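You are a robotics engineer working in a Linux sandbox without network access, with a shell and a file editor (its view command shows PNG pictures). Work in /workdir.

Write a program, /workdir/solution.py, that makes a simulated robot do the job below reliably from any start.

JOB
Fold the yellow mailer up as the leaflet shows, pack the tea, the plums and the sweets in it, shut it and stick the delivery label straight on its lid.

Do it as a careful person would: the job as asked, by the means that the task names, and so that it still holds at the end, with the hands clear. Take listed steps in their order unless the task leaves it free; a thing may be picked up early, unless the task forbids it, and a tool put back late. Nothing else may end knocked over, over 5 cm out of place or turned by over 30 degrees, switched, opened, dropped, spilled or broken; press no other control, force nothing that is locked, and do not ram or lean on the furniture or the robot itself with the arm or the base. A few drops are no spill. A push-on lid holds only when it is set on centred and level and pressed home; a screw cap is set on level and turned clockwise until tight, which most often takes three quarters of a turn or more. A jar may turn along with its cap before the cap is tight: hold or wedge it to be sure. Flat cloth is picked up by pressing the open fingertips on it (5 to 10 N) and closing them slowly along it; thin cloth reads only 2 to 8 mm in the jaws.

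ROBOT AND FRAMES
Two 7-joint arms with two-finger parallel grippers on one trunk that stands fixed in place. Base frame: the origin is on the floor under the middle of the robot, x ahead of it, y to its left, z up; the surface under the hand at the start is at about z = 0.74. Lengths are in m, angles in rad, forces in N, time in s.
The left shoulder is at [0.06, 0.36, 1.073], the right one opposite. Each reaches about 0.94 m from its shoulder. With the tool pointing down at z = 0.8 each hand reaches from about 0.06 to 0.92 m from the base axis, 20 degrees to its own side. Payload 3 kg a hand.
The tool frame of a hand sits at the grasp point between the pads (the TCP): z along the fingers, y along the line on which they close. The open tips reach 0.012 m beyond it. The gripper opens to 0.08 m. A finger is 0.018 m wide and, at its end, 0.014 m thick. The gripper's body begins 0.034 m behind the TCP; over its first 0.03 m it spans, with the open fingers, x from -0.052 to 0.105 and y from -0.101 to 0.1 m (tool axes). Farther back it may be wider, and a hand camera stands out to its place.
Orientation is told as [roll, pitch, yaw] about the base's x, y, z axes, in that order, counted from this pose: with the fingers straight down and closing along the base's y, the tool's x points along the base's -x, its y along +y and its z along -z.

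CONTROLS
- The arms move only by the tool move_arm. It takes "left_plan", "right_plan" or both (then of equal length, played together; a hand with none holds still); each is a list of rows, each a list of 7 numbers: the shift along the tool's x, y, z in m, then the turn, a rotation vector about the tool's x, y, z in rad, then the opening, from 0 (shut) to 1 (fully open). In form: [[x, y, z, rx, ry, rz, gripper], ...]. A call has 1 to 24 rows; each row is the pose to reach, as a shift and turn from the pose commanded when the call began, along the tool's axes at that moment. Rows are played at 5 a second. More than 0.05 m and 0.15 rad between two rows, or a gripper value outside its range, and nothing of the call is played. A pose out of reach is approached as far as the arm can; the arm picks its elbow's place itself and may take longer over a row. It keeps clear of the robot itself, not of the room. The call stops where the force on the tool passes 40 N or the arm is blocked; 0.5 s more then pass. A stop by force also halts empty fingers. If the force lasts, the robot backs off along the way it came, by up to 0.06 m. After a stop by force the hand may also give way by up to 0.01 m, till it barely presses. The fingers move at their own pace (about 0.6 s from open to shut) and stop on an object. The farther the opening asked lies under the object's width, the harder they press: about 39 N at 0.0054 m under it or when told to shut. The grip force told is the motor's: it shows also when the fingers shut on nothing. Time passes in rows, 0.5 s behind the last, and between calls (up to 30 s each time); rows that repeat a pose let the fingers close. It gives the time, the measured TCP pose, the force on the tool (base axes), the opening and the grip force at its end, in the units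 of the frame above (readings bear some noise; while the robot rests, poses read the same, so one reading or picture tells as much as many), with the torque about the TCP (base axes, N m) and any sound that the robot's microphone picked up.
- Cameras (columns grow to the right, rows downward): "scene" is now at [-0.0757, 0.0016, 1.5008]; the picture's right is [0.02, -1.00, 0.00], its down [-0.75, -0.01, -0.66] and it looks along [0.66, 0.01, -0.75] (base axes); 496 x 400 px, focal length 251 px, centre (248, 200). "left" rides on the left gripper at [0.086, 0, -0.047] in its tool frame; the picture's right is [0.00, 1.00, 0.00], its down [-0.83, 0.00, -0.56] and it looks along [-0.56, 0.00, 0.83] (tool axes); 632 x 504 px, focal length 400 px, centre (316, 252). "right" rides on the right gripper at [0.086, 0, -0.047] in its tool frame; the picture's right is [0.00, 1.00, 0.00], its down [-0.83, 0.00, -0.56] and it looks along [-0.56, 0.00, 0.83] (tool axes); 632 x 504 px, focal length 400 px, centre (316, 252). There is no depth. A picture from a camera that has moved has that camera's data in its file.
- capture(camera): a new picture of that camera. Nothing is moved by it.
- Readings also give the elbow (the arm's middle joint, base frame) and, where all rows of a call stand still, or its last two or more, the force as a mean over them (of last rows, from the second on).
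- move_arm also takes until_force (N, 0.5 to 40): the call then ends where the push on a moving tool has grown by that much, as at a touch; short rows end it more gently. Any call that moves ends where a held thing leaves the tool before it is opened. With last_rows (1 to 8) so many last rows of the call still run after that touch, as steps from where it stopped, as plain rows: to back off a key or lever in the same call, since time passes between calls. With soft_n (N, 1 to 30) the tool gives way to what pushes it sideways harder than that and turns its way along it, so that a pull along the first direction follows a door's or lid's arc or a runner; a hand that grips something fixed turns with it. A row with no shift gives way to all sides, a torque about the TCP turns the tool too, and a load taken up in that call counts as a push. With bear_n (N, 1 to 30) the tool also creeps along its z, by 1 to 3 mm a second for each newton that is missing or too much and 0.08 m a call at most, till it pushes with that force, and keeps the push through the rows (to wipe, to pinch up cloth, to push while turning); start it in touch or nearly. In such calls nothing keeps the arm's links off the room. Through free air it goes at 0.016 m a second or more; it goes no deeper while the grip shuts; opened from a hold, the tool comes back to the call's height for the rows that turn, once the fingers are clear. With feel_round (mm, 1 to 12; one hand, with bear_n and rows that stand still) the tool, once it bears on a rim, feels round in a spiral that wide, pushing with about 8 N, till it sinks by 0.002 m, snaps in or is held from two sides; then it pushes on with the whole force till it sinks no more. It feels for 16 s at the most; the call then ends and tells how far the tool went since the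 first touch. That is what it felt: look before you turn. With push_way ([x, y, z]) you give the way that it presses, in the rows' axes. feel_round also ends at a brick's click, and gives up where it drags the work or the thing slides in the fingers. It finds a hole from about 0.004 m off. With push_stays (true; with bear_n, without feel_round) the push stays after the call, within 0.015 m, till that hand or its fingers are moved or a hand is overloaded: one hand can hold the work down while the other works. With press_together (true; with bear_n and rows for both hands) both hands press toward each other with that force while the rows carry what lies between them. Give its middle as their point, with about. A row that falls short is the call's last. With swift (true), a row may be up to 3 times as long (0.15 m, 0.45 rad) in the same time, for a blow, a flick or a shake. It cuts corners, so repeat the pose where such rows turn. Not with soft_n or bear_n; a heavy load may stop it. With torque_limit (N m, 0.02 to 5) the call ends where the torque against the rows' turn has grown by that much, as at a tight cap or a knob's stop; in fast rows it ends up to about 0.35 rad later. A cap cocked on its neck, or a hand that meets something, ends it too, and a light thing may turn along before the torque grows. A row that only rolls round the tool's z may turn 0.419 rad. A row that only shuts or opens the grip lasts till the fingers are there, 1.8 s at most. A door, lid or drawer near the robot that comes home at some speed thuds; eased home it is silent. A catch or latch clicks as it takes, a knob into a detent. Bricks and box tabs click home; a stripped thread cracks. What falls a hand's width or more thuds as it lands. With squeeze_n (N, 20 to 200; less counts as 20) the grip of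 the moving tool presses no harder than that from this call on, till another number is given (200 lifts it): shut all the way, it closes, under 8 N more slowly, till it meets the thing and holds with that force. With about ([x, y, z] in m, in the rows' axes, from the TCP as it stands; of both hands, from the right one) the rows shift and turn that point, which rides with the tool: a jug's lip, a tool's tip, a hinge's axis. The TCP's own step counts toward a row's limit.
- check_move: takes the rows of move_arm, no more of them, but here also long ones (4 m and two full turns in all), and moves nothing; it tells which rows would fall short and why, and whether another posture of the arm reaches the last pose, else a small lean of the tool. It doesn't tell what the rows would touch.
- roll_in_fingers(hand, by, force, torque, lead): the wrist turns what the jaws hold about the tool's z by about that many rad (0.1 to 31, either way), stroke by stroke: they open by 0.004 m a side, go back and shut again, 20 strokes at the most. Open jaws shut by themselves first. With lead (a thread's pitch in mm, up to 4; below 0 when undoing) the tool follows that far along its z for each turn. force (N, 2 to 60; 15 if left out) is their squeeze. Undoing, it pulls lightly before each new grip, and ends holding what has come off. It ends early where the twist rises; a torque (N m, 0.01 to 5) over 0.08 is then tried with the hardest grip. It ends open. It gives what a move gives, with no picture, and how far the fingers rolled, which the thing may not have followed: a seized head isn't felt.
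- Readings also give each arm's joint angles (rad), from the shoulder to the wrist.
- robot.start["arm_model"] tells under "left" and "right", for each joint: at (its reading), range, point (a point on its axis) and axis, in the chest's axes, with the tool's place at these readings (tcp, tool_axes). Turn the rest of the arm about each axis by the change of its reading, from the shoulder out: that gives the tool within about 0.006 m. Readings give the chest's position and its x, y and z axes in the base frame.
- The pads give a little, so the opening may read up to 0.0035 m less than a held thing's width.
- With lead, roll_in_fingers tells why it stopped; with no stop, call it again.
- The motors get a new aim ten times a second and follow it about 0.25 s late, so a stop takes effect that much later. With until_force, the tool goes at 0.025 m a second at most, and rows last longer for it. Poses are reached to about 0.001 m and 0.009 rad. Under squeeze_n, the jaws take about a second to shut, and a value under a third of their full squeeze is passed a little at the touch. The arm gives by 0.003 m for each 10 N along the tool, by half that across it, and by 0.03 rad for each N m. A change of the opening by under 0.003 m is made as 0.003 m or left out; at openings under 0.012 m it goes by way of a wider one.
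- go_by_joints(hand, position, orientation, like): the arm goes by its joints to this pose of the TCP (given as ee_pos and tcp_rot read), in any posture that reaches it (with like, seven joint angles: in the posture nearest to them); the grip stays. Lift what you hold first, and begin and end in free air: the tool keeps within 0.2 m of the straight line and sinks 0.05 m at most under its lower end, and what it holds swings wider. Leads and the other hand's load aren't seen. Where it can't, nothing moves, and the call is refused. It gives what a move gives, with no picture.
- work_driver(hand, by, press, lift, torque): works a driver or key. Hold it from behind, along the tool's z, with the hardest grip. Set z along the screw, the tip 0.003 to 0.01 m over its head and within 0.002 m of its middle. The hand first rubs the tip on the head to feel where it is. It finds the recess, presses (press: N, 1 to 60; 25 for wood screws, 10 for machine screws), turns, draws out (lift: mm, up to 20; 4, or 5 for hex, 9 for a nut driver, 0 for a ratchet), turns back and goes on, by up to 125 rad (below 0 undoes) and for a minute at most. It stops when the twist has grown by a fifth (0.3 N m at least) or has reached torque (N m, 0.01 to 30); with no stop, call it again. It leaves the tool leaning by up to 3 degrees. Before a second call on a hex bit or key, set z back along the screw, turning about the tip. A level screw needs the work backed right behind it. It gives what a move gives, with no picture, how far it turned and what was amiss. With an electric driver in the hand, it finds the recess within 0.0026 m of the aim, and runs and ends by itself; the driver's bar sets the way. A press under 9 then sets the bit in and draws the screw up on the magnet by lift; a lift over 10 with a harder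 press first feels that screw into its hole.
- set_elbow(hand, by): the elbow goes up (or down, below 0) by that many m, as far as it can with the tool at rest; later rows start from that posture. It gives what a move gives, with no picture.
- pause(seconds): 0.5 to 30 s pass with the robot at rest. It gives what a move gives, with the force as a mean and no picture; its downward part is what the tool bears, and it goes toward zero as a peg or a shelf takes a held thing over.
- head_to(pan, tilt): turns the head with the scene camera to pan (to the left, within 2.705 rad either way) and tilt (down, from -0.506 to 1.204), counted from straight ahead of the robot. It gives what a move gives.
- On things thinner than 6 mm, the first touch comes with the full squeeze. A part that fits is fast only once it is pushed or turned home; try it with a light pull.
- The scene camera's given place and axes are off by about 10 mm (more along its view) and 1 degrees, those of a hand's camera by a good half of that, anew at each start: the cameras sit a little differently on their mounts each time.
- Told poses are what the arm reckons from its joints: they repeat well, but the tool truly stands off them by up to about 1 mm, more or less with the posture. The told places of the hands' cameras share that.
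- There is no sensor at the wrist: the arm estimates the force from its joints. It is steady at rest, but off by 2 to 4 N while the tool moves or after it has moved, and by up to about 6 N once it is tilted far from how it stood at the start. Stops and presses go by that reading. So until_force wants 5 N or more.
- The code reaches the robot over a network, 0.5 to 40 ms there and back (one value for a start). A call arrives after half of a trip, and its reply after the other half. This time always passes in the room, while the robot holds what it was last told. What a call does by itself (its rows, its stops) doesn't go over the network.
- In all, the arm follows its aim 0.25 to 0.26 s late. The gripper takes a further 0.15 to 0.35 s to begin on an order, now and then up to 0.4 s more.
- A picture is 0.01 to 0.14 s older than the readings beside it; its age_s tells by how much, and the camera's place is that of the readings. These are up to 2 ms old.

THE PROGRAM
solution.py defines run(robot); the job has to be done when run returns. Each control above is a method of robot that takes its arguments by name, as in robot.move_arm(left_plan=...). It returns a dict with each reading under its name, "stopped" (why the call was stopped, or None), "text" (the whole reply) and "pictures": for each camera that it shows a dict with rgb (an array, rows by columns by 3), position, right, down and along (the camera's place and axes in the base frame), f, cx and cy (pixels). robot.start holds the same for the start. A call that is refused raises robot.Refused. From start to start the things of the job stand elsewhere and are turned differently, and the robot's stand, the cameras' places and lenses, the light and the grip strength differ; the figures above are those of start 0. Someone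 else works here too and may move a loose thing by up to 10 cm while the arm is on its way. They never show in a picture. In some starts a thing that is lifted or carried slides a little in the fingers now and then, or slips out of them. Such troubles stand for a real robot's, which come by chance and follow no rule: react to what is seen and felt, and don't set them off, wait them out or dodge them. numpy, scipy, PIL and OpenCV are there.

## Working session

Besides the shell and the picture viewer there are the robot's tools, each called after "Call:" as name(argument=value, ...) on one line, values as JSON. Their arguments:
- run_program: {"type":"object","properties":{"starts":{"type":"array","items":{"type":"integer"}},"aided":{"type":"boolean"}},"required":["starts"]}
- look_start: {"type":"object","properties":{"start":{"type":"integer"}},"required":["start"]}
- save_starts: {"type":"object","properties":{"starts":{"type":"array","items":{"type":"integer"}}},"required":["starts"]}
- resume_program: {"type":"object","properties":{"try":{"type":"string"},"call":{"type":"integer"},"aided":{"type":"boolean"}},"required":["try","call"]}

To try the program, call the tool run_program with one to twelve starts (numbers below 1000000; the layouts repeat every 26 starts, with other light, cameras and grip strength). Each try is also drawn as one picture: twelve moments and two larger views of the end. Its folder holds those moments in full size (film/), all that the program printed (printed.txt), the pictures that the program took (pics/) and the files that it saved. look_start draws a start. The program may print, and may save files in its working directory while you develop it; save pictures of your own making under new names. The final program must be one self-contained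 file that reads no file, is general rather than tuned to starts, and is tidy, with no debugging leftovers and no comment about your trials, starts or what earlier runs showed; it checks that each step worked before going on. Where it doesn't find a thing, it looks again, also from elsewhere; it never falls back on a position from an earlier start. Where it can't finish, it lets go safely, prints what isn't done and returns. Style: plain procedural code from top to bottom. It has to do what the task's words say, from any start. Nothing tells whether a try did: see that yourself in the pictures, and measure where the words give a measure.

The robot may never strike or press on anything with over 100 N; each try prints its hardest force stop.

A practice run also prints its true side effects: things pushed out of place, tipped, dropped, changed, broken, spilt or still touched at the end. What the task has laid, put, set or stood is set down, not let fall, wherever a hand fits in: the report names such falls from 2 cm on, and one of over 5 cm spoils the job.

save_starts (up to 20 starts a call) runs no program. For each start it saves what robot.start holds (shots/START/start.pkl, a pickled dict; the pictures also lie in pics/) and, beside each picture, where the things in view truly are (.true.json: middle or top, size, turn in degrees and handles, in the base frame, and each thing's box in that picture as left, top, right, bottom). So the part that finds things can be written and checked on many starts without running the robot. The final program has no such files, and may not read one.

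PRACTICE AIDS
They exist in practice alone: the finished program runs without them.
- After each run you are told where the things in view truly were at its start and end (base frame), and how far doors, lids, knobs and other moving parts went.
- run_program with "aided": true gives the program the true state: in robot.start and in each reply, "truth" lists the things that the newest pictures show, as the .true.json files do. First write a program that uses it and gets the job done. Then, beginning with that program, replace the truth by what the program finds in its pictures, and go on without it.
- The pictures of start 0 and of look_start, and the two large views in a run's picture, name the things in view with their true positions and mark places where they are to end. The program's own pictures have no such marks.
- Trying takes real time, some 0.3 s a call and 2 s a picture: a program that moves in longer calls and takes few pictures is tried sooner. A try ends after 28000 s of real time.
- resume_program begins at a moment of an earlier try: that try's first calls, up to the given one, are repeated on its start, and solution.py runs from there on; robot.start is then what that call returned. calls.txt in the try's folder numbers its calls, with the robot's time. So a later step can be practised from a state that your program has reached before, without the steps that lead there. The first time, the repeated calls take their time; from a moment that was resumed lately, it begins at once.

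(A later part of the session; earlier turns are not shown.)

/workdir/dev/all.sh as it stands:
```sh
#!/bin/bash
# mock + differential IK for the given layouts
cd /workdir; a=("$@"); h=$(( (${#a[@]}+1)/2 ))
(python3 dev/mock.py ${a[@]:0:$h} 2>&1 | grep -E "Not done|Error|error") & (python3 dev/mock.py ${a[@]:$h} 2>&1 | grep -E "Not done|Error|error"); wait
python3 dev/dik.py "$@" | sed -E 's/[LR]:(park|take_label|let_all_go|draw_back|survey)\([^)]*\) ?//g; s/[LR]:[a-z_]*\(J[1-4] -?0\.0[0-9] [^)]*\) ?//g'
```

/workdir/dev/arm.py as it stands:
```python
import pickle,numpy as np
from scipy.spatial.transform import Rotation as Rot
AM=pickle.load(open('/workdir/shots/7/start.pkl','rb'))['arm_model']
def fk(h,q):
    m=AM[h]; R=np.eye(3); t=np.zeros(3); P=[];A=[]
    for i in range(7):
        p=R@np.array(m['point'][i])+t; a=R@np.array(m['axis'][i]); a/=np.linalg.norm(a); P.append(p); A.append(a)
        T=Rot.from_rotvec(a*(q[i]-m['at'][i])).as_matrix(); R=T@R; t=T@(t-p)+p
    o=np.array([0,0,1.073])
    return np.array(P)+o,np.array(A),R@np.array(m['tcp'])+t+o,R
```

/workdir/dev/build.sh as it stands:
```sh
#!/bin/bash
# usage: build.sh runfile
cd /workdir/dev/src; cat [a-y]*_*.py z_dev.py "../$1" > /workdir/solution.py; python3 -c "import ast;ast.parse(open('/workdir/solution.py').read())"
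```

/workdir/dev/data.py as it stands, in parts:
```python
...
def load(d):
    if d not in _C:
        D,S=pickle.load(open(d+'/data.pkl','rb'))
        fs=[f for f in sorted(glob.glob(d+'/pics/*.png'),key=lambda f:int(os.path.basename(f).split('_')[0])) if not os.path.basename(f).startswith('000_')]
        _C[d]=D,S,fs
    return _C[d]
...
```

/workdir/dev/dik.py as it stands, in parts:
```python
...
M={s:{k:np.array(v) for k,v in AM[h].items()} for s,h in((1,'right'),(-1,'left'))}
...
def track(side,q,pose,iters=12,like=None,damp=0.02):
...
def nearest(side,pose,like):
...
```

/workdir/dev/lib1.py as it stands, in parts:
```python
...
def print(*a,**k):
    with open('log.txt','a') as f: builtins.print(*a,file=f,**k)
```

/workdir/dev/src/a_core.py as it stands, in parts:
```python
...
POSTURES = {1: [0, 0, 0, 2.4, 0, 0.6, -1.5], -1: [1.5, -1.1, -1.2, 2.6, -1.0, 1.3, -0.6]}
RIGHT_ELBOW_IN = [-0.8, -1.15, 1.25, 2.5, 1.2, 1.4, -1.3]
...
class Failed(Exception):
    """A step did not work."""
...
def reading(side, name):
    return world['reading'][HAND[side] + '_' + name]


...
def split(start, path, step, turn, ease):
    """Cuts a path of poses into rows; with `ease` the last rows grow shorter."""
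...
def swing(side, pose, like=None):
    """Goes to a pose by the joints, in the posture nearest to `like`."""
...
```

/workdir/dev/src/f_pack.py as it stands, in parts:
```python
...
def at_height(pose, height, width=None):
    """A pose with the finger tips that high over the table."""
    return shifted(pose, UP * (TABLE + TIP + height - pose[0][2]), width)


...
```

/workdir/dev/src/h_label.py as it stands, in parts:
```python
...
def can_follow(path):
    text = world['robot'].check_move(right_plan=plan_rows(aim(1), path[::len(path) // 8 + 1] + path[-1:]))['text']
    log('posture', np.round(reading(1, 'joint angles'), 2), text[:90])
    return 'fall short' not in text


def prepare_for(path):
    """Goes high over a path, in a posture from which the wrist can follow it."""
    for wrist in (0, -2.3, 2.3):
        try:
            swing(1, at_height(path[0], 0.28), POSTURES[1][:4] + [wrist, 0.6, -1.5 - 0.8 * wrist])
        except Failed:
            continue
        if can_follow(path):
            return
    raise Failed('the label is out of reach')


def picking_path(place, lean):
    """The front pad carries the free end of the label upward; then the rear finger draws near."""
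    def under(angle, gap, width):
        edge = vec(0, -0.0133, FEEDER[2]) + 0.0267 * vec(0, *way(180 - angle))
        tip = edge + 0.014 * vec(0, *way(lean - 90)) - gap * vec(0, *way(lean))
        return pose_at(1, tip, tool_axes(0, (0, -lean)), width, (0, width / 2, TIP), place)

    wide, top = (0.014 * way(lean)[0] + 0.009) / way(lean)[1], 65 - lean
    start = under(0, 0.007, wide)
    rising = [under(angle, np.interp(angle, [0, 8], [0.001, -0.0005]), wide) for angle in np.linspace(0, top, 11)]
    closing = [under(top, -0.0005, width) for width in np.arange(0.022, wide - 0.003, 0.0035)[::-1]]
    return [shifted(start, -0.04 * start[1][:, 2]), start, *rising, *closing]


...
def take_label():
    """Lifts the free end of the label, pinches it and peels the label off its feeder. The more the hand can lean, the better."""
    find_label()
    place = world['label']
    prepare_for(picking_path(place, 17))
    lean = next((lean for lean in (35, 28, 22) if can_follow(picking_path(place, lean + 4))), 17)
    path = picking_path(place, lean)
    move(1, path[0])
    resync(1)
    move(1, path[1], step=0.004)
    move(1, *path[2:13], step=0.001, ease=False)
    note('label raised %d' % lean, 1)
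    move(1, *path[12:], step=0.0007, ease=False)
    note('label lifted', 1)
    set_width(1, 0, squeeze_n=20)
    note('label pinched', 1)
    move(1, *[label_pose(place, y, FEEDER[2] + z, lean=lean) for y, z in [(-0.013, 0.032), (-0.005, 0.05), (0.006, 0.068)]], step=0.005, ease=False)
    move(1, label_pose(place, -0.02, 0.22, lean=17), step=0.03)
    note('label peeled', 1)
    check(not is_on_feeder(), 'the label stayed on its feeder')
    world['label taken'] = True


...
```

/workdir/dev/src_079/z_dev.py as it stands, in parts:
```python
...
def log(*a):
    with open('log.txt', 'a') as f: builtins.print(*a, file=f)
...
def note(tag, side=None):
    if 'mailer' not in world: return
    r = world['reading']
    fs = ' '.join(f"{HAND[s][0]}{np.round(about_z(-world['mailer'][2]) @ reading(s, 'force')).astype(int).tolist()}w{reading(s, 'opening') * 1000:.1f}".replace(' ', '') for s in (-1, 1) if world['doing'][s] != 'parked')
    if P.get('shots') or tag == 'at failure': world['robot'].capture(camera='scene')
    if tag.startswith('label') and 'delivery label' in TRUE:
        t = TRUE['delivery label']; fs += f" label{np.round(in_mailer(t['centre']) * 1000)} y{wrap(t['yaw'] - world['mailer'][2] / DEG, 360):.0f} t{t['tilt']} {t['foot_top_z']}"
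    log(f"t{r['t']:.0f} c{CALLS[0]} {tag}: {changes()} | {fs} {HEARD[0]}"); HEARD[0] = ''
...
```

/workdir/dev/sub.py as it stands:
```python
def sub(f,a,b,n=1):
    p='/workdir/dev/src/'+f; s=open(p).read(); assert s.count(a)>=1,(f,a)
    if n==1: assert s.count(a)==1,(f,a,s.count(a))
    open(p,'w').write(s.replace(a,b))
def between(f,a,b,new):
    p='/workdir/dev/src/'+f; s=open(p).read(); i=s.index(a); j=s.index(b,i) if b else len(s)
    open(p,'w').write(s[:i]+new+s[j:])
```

View /workdir/runs/079_start26/film.png

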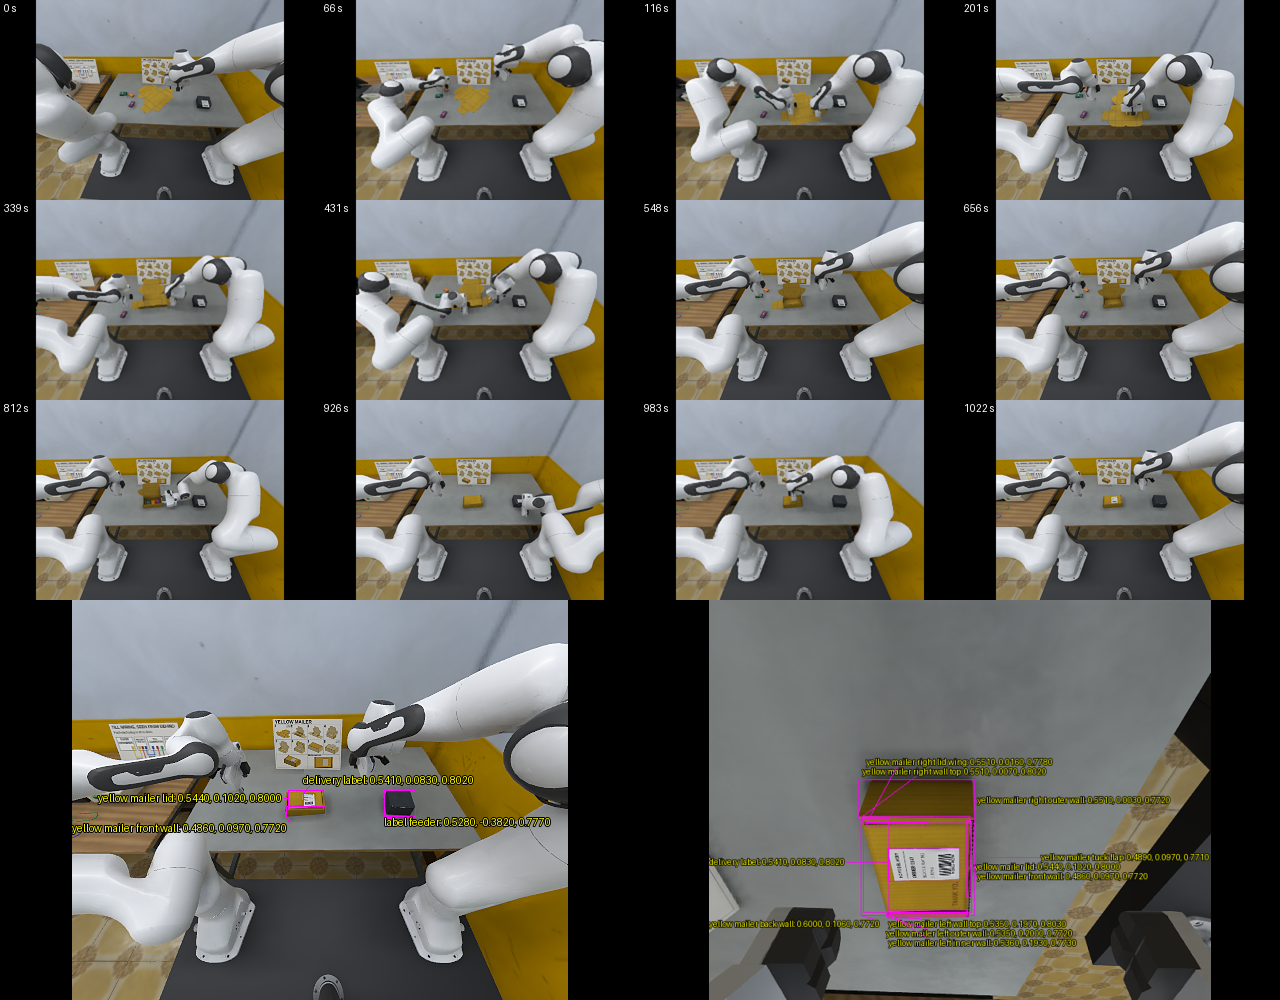

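```bash
cd /workdir && for d in runs/078_* runs/079_*; do echo "$d $(grep -m1 '^label \[' $d/log.txt | cut -c1-34) $(grep -o 'label raised [0-9]*' $d/log.txt | tr '\n' ' ') $(grep -m1 '^posture' $d/log.txt | cut -c8-52)"; done; cat dev/ik.py; cat dev/dik.py | head -80
```

```text
runs/078_start29 label [ 0.4139 -0.2965 -1.7218] (0 label raised 22   [ 0.45 -0.83 -0.24  2.96 -0.43  0.76 -0.88] 
runs/078_start30 label [ 0.487  -0.2191 -2.186 ] (0 label raised 35   [-0.36 -0.54  0.83  2.62  0.19  0.76 -0.67] 
runs/078_start42 label [ 0.5455 -0.2187 -2.1362] (0 label raised 35   [-0.49 -0.34  0.87  2.48  0.03  0.71 -0.65] 
runs/078_start43 label [ 0.4223 -0.1045 -2.1124] (0  
runs/078_start44 label [ 0.582  -0.3498  2.6922] (0 label raised 35   [-0.34 -0.27  0.43  2.53 -0.07  0.59 -0.98] 
runs/078_start49 label [ 0.6895 -0.1542 -1.0128] (0 label raised 35   [-0.11  0.19  0.42  2.04  0.01  0.64 -1.84] 
runs/078_start50 label [ 0.7359 -0.4117 -1.9252] (0 label raised 35   [ 0.05  0.22 -0.11  1.98 -0.1   0.67 -1.19] 
runs/079_start26 label [ 0.4848 -0.3784 -1.6513] (0 label raised 35   [ 0.01 -0.56 -0.06  2.82 -0.07  0.58 -1.48] 
runs/079_start28 label [ 0.6841 -0.3124 -1.5459] (0  
runs/079_start31 label [ 0.741  -0.334  -1.3389] (0 label raised 35   [-0.17  0.23  0.2   1.97  0.03  0.66 -1.81] 
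runs/079_start33 label [ 0.5405 -0.5051 -1.1872] (0 label raised 35   [ 0.37 -0.33 -0.74  2.52 -0.03  0.65 -2.3 ] 
runs/079_start34 label [ 0.5138 -0.401  -1.2069] (0 label raised 35   [ 0.32 -0.47 -0.49  2.7  -0.11  0.61 -2.01] 
runs/079_start36 label [ 0.4948 -0.3258 -2.0889] (0 label raised 35   [-0.26 -0.54  0.47  2.74  0.08  0.66 -0.95] 
runs/079_start37 label [ 0.4729 -0.2452 -1.7132] (0 label raised 35   [ 0.18 -0.52  0.16  2.77 -0.09  0.62 -1.03] 
runs/079_start43 label [ 0.4287 -0.1084 -2.1131] (0  
import numpy as np
from scipy.optimize import least_squares
from scipy.spatial.transform import Rotation as Rot
import sys; sys.path.insert(0,'/workdir/dev')
from arm import fk, AM
def ik(side,pose,q0=None,swivel=0.0):
    """elbow-up IK (swivel>0: elbow outward). returns q, margin to limits, err"""
    h='right' if side>0 else 'left'; m=AM[h]; T0=np.array(m['tool_axes']).T; rg=np.array(m['range'])
    def f(q):
        P,A,t,R=fk(h,q); S,E,W=P[1],P[3],P[5]
        n=np.cross([0,0,1],W-S); n/=np.linalg.norm(n)
        return np.r_[(t-pose[0])*5,Rot.from_matrix(R@T0@pose[1].T).as_rotvec(),0.05*((E-S)@n+side*swivel)]
    best=None
    for j7 in ([0,-1.8,1.8] if q0 is None else [None]):
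        q=np.array([side*0.7,-0.2,0,2.3,0,1.0,j7]) if q0 is None else q0
        r=least_squares(f,np.clip(q,rg[:,0]+1e-3,rg[:,1]-1e-3),bounds=(rg[:,0],rg[:,1]),max_nfev=40)
        if best is None or r.cost<best.cost-1e-9: best=r
        if best.cost<1e-8: break
    q=best.x; mg=np.minimum(q-rg[:,0],rg[:,1]-q)
    return q,mg,np.linalg.norm(best.fun[:6]),fk(h,q)[0]
# differential-IK replay of mock poses: python3 dev/dik.py LAYOUT...
import pickle,sys,numpy as np,cv2
AM=pickle.load(open('/workdir/shots/7/start.pkl','rb'))['arm_model']
M={s:{k:np.array(v) for k,v in AM[h].items()} for s,h in((1,'right'),(-1,'left'))}
O=np.array([0,0,1.073])
def rod(v): return cv2.Rodrigues(np.asarray(v,float))[0]
def fk(side,q):
    m=M[side]; R=np.eye(3); t=np.zeros(3); P=np.zeros((7,3)); A=np.zeros((7,3))
    for i in range(7):
        p=R@m['point'][i]+t; a=R@m['axis'][i]; a/=np.linalg.norm(a); P[i]=p; A[i]=a
        T=rod(a*(q[i]-m['at'][i])); R=T@R; t=T@(t-p)+p
    return P+O,A,R@m['tcp']+t+O,R@m['tool_axes'].T
def err_jac(side,q,pose):
    P,A,t,R=fk(side,q)
    e=np.r_[pose[0]-t,0.3*cv2.Rodrigues(pose[1]@R.T)[0].ravel()]
    return e,np.vstack([np.cross(A,t-P).T,0.3*A.T]),P
def track(side,q,pose,iters=12,like=None,damp=0.02):
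    rg=M[side]['range']
    for it in range(iters):
        e,J,P=err_jac(side,q,pose)
        if np.linalg.norm(e)<2e-4 and like is None: break
        e=e*min(1,0.03/(np.linalg.norm(e)+1e-9))
        free=np.ones(7)
        for _ in range(3):
            Jf=J*free; Ji=Jf.T@np.linalg.inv(Jf@Jf.T+damp**2*np.eye(6)); dq=Ji@e
            if like is not None: dq+=0.3*(np.diag(free)-np.linalg.pinv(Jf)@Jf)@(like-q)
            bad=((q+dq<rg[:,0])|(q+dq>rg[:,1]))&(free>0)
            if not bad.any(): break
            free[bad]=0
        q=np.clip(q+dq,rg[:,0],rg[:,1])
    e,J,P=err_jac(side,q,pose)
    return q,np.linalg.norm(e),P
def nearest(side,pose,like):
    like=np.array(like,float); best=None
    for d in (0,1.5,-1.5):
        q=like.copy(); q[6]=np.clip(q[6]+d,*M[side]['range'][6])
        q,e,P=track(side,q,pose,80,like); q,e,P=track(side,q,pose,30)
        c=np.linalg.norm(q-like)+1000*max(e-0.001,0)
        if best is None or c<best[0]: best=c,q,e,P
        if e<0.001: break
    return best[1:]
def replay(n,show=None):
    Q=pickle.load(open(f'/tmp/mock/poses{n}.pkl','rb')); st=pickle.load(open(f'/workdir/shots/{n}/start.pkl','rb'))
    q={1:np.array(st['right_joint angles']),-1:np.array(st['left_joint angles'])}; worst={}
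    for i,r in enumerate(Q):
        for s in r['moving']:
            q[s],e,P=nearest(s,r['pose'][s],r['like']) if r['kind']=='joints' else track(s,q[s],r['pose'][s])
            rg=M[s]['range']; mg=np.minimum(q[s]-rg[:,0],rg[:,1]-q[s]); key=('LR'[s>0],[f for f in r['stack'] if f not in('<listcomp>','swing','bend','carry')][0])
            if show and show in r['stack'] and s>0: print(i,key,np.round(q[s],2),np.round(P[3],2),round(e,4))
            v=mg.min()-e*20
            if key not in worst or v<worst[key][0]: worst[key]=(v,int(mg.argmin())+1,e,q[s][4])
    print(n,' '.join(f"{k[0]}:{k[1]}(J{v[1]} {v[0]:.2f} J5={v[3]:.1f})" for k,v in worst.items() if v[0]<0.06),flush=True)
if __name__=='__main__':
    import os
    for a in sys.argv[1:]: replay(int(a),os.environ.get('SHOW'))
```

```bash
cd /workdir && dev/build.sh r7.py && cat > /tmp/lab.py <<'EOF'
import sys,json,numpy as np
sys.path.insert(0,'/workdir/dev'); sys.path.insert(0,'/workdir')
import dik, solution as S
L=json.load(open('/workdir/dev/layouts.json'))
import pickle
for n in range(26):
    T={t['name']:t for t in json.load(open(f'/workdir/shots/{n}/'+[f for f in __import__('os').listdir(f'/workdir/shots/{n}') if 'scene' in f and 'true' in f][0]))} if 0 else None
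    l=L[str(n)] if isinstance(L,dict) else L[n]
    if n==0: print(str(l)[:600])
    break
EOF
python3 /tmp/lab.py; ls shots/0 shots/0/pics 2>/dev/null
```

```text
{'edge': 0.285, 'm': [0.602, 0.081, -40.0], 'tea': [0.652, 0.499, 5.0], 'plums': [0.503, 0.359, -106.0], 'sweets': [0.635, 0.401, -31.0], 'label': [0.485, -0.379, -95.0], 'feeder': [0.528, -0.382, -95.0], 'leaf': [0.9016309001969384, 0.1400000000000008, -93.4203559051289]}
shots/0:
pics
start.pkl

shots/0/pics:
000_left.json
000_left.png
000_left.true.json
000_right.json
000_right.png
000_right.true.json
000_scene.json
000_scene.png
000_scene.true.json
```

```bash
cd /workdir && cat > /tmp/lab.py <<'EOF'
import sys,json,numpy as np
sys.path.insert(0,'/workdir/dev'); sys.path.insert(0,'/workdir')
import dik, solution as S
L=json.load(open('/workdir/dev/layouts.json'))
def run(place,like,lean):
    p17=S.picking_path(place,17); hi=S.at_height(p17[0],0.28)
    q,e,P=dik.nearest(1,hi[:2],like)
    if e>0.002: return 'nohigh'
    path=S.picking_path(place,lean); rows=S.split(hi,[path[0],path[1],path[12]],0.03,0.1,False)
    ymin=P[3][1]; ymax=P[3][1]; emax=0; y0=P[3][1]
    for r in rows:
        q,e,P=dik.track(1,q,r[:2],30); ymin=min(ymin,P[3][1]); ymax=max(ymax,P[3][1]); emax=max(emax,e)
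    rg=dik.M[1]['range']; mg=np.minimum(q-rg[:,0],rg[:,1]-q)
    return f"y0{y0:.2f} y[{ymin:.2f},{ymax:.2f}] z{P[3][2]:.2f} e{emax*1000:.0f} J{mg.argmin()+1} {mg.min():.2f}"
for n in range(26):
    l=L[str(n)] if isinstance(L,dict) else L[n]
    place=np.array(l['label'])*[1,1,np.pi/180]
    print(n,l['label'],'|',run(place,S.POSTURES[1],35),'|',run(place,S.RIGHT_ELBOW_IN,35),'|',run(place,[-0.4,-0.6,0.6,2.5,0.6,0.8,-1.5],35))
EOF
python3 /tmp/lab.py
```

```text
0 [0.485, -0.379, -95.0] | y0-0.36 y[-0.36,-0.29] z1.36 e32 J6 0.01 | y0-0.11 y[-0.12,-0.07] z1.24 e0 J4 0.29 | y0-0.27 y[-0.37,-0.27] z1.37 e37 J6 0.04
1 [0.664, -0.417, -76.0] | y0-0.37 y[-0.56,-0.37] z1.25 e0 J6 0.13 | y0-0.15 y[-0.15,-0.15] z1.22 e0 J7 0.38 | y0-0.38 y[-0.52,-0.38] z1.29 e0 J6 0.28
2 [0.684, -0.313, -88.0] | y0-0.35 y[-0.35,-0.32] z1.30 e0 J6 0.24 | y0-0.10 y[-0.10,-0.07] z1.16 e0 J2 0.51 | y0-0.36 y[-0.38,-0.28] z1.29 e0 J6 0.20
3 [0.412, -0.296, -99.0] | y0-0.36 y[-0.36,-0.08] z1.21 e9 J4 0.16 | y0-0.11 y[-0.20,-0.08] z1.23 e21 J4 0.17 | y0-0.25 y[-0.26,-0.08] z1.22 e12 J4 0.16
4 [0.479, -0.214, -125.0] | y0-0.32 y[-0.40,-0.29] z1.36 e0 J4 0.43 | y0-0.07 y[-0.09,-0.07] z1.06 e0 J2 0.19 | y0-0.20 y[-0.20,-0.10] z1.28 e0 J4 0.32
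5 [0.741, -0.333, -77.0] | y0-0.36 y[-0.41,-0.36] z1.28 e0 J6 0.37 | y0-0.13 y[-0.13,-0.10] z1.15 e0 J2 0.50 | y0-0.38 y[-0.41,-0.38] z1.28 e0 J6 0.37
6 [0.64, -0.239, -89.0] | y0-0.34 y[-0.34,-0.30] z1.32 e0 J5 0.57 | y0-0.08 y[-0.08,-0.05] z1.15 e0 J2 0.48 | y0-0.34 y[-0.36,-0.34] z1.32 e0 J6 0.70
7 [0.54, -0.504, -68.0] | y0-0.39 y[-0.61,-0.38] z1.30 e1 J7 0.03 | y0-0.28 y[-0.61,-0.28] z1.30 e0 J7 0.03 | y0-0.35 y[-0.61,-0.35] z1.30 e0 J7 0.03
8 [0.514, -0.402, -69.0] | y0-0.39 y[-0.60,-0.39] z1.28 e0 J6 0.06 | y0-0.18 y[-0.29,-0.14] z1.29 e0 J7 0.05 | y0-0.31 y[-0.37,-0.14] z1.28 e56 J7 0.05
9 [0.579, -0.371, -106.0] | y0-0.36 y[-0.40,-0.36] z1.35 e0 J5 0.57 | y0-0.10 y[-0.10,-0.06] z1.17 e0 J2 0.56 | y0-0.30 y[-0.32,-0.22] z1.31 e0 J6 0.08
10 [0.488, -0.322, -120.0] | y0-0.33 y[-0.33,-0.11] z1.29 e0 J6 0.19 | y0-0.07 y[-0.07,-0.04] z1.10 e0 J4 0.34 | y0-0.22 y[-0.22,-0.16] z1.32 e0 J4 0.16
11 [0.474, -0.246, -98.0] | y0-0.35 y[-0.35,-0.14] z1.33 e4 J6 0.04 | y0-0.10 y[-0.10,-0.06] z1.12 e0 J4 0.31 | y0-0.25 y[-0.26,-0.16] z1.33 e5 J6 0.04
12 [0.646, -0.343, -112.0] | y0-0.35 y[-0.36,-0.34] z1.33 e0 J6 0.70 | y0-0.09 y[-0.09,-0.05] z1.12 e0 J2 0.39 | y0-0.35 y[-0.40,-0.35] z1.33 e0 J4 0.82
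13 [0.455, -0.315, -72.0] | y0-0.39 y[-0.49,-0.35] z1.36 e55 J6 0.01 | y0-0.13 y[-0.15,-0.11] z1.29 e0 J7 0.20 | y0-0.29 y[-0.35,-0.15] z1.33 e0 J7 0.03
14 [0.599, -0.348, -59.0] | y0-0.37 y[-0.37,-0.16] z1.28 e0 J7 0.08 | y0-0.20 y[-0.27,-0.17] z1.29 e0 J7 0.06 | y0-0.34 y[-0.58,-0.34] z1.26 e0 J7 0.03
15 [0.461, -0.5, -68.0] | y0-0.39 y[-0.61,-0.39] z1.31 e0 J4 0.18 | y0-0.21 y[-0.62,-0.21] z1.29 e0 J7 0.03 | y0-0.32 y[-0.62,-0.32] z1.29 e0 J7 0.03
16 [0.537, -0.215, -123.0] | y0-0.33 y[-0.34,-0.33] z1.36 e0 J4 0.58 | y0-0.06 y[-0.06,-0.04] z1.07 e0 J2 0.22 | y0-0.19 y[-0.19,-0.10] z1.28 e0 J4 0.46
17 [0.423, -0.104, -121.0] | y0-0.32 y[-0.34,-0.28] z1.35 e0 J4 0.49 | y0-0.10 y[-0.14,-0.10] z1.03 e0 J2 0.08 | y0-0.20 y[-0.20,-0.10] z1.24 e0 J4 0.42
18 [0.57, -0.345, -116.0] | y0-0.35 y[-0.39,-0.35] z1.35 e0 J4 0.60 | y0-0.08 y[-0.08,-0.04] z1.13 e0 J2 0.43 | y0-0.27 y[-0.28,-0.18] z1.31 e0 J6 0.23
19 [0.535, -0.358, -75.0] | y0-0.37 y[-0.51,-0.37] z1.33 e7 J6 0.02 | y0-0.15 y[-0.21,-0.15] z1.31 e0 J7 0.10 | y0-0.31 y[-0.35,-0.14] z1.30 e24 J7 0.17
20 [0.531, -0.468, -75.0] | y0-0.38 y[-0.63,-0.38] z1.26 e49 J6 0.06 | y0-0.22 y[-0.63,-0.22] z1.25 e0 J6 0.05 | y0-0.33 y[-0.63,-0.33] z1.26 e24 J6 0.07
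21 [0.434, -0.322, -125.0] | y0-0.32 y[-0.32,-0.08] z1.26 e0 J4 0.14 | y0-0.08 y[-0.10,-0.07] z1.08 e0 J4 0.20 | y0-0.21 y[-0.21,-0.16] z1.33 e0 J4 0.06
22 [0.541, -0.235, -77.0] | y0-0.35 y[-0.35,-0.30] z1.34 e33 J6 0.00 | y0-0.10 y[-0.10,-0.06] z1.21 e0 J4 0.48 | y0-0.29 y[-0.35,-0.29] z1.34 e30 J6 0.00
23 [0.69, -0.156, -58.0] | y0-0.33 y[-0.37,-0.33] z1.28 e0 J6 0.36 | y0-0.09 y[-0.09,-0.07] z1.17 e0 J2 0.56 | y0-0.35 y[-0.37,-0.35] z1.28 e0 J6 0.36
24 [0.735, -0.409, -111.0] | y0-0.36 y[-0.36,-0.29] z1.28 e0 J6 0.41 | y0-0.13 y[-0.13,-0.08] z1.10 e0 J2 0.32 | y0-0.38 y[-0.38,-0.30] z1.28 e0 J6 0.47
25 [0.455, -0.39, -63.0] | y0-0.40 y[-0.61,-0.40] z1.29 e0 J6 0.08 | y0-0.16 y[-0.25,-0.09] z1.23 e0 J7 0.06 | y0-0.30 y[-0.62,-0.30] z1.28 e0 J6 0.06
```

```bash
cd /workdir && python3 - <<'EOF'
from PIL import Image, ImageDraw
import json,numpy as np
ns=[0,7,8,15,20,25,1,14,13]
W=Image.new('RGB',(496*3,400*3))
for i,n in enumerate(ns):
    im=Image.open(f'shots/{n}/pics/000_scene.png').convert('RGB'); c=json.load(open(f'shots/{n}/pics/000_scene.json'))
    d=ImageDraw.Draw(im)
    A=np.array([c['right'],c['down'],c['along']]); p=np.array(c['position'])
    def px(q):
        l=A@(np.array(q)-p); return (c['cx']+c['f']*l[0]/l[2],c['cy']+c['f']*l[1]/l[2])
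    for y in (-0.6,-0.7,-0.8,-0.9):
        d.line([px((0.3,y,0.74)),px((1.1,y,0.74))],fill=(255,0,0))
    d.text((5,5),str(n),fill=(255,0,0))
    W.paste(im,(496*(i%3),400*(i//3)))
W.save('/tmp/w.png')
EOF
```

```text
(no output)
```

View /tmp/w.png

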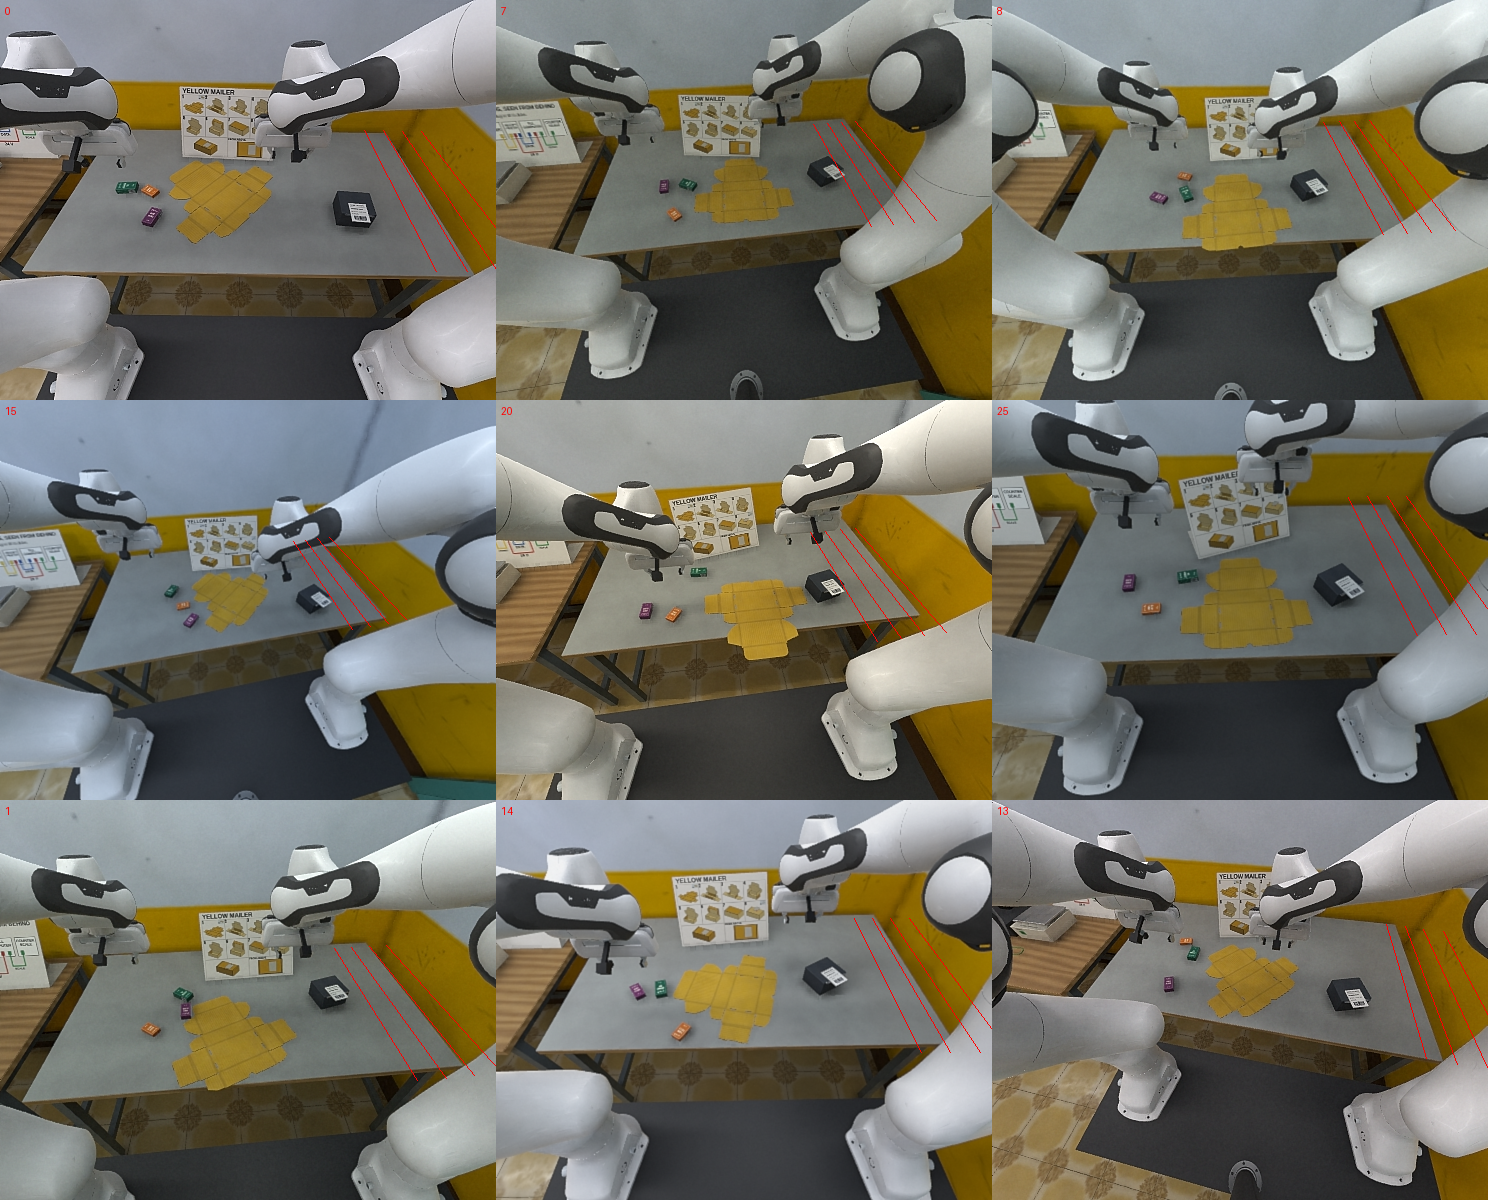

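```bash
cd /workdir && python3 - <<'EOF'
exec(open('dev/sub.py').read())
between('h_label.py', "def prepare_for(path):", "def picking_path", '''def prepare_for(path, *preferred):
    """Goes high over a path, in a posture from which the wrist can follow it."""
    for posture in [*preferred, *[POSTURES[1][:4] + [wrist, 0.6, -1.5 - 0.8 * wrist] for wrist in (0, -2.3, 2.3)]]:
        with suppress(Failed):
            swing(1, at_height(path[0], 0.28), posture)
            if can_follow(path):
                return
    raise Failed('the label is out of reach')


''')
sub('h_label.py', "prepare_for(picking_path(place, 17))", "prepare_for(picking_path(place, 17), RIGHT_ELBOW_IN)")
sub('h_label.py', "    note('label raised %d' % lean, 1)\n", "    note('label raised %d' % lean, 1)\n    log('   joints', np.round(reading(1, 'joint angles'), 2), np.round(reading(1, 'elbow'), 2))\n")
EOF
dev/build.sh r7.py; timeout 500 dev/all.sh 0 12 14 2>&1 | cut -c1-300
```

```text
0 
12 
14 
```

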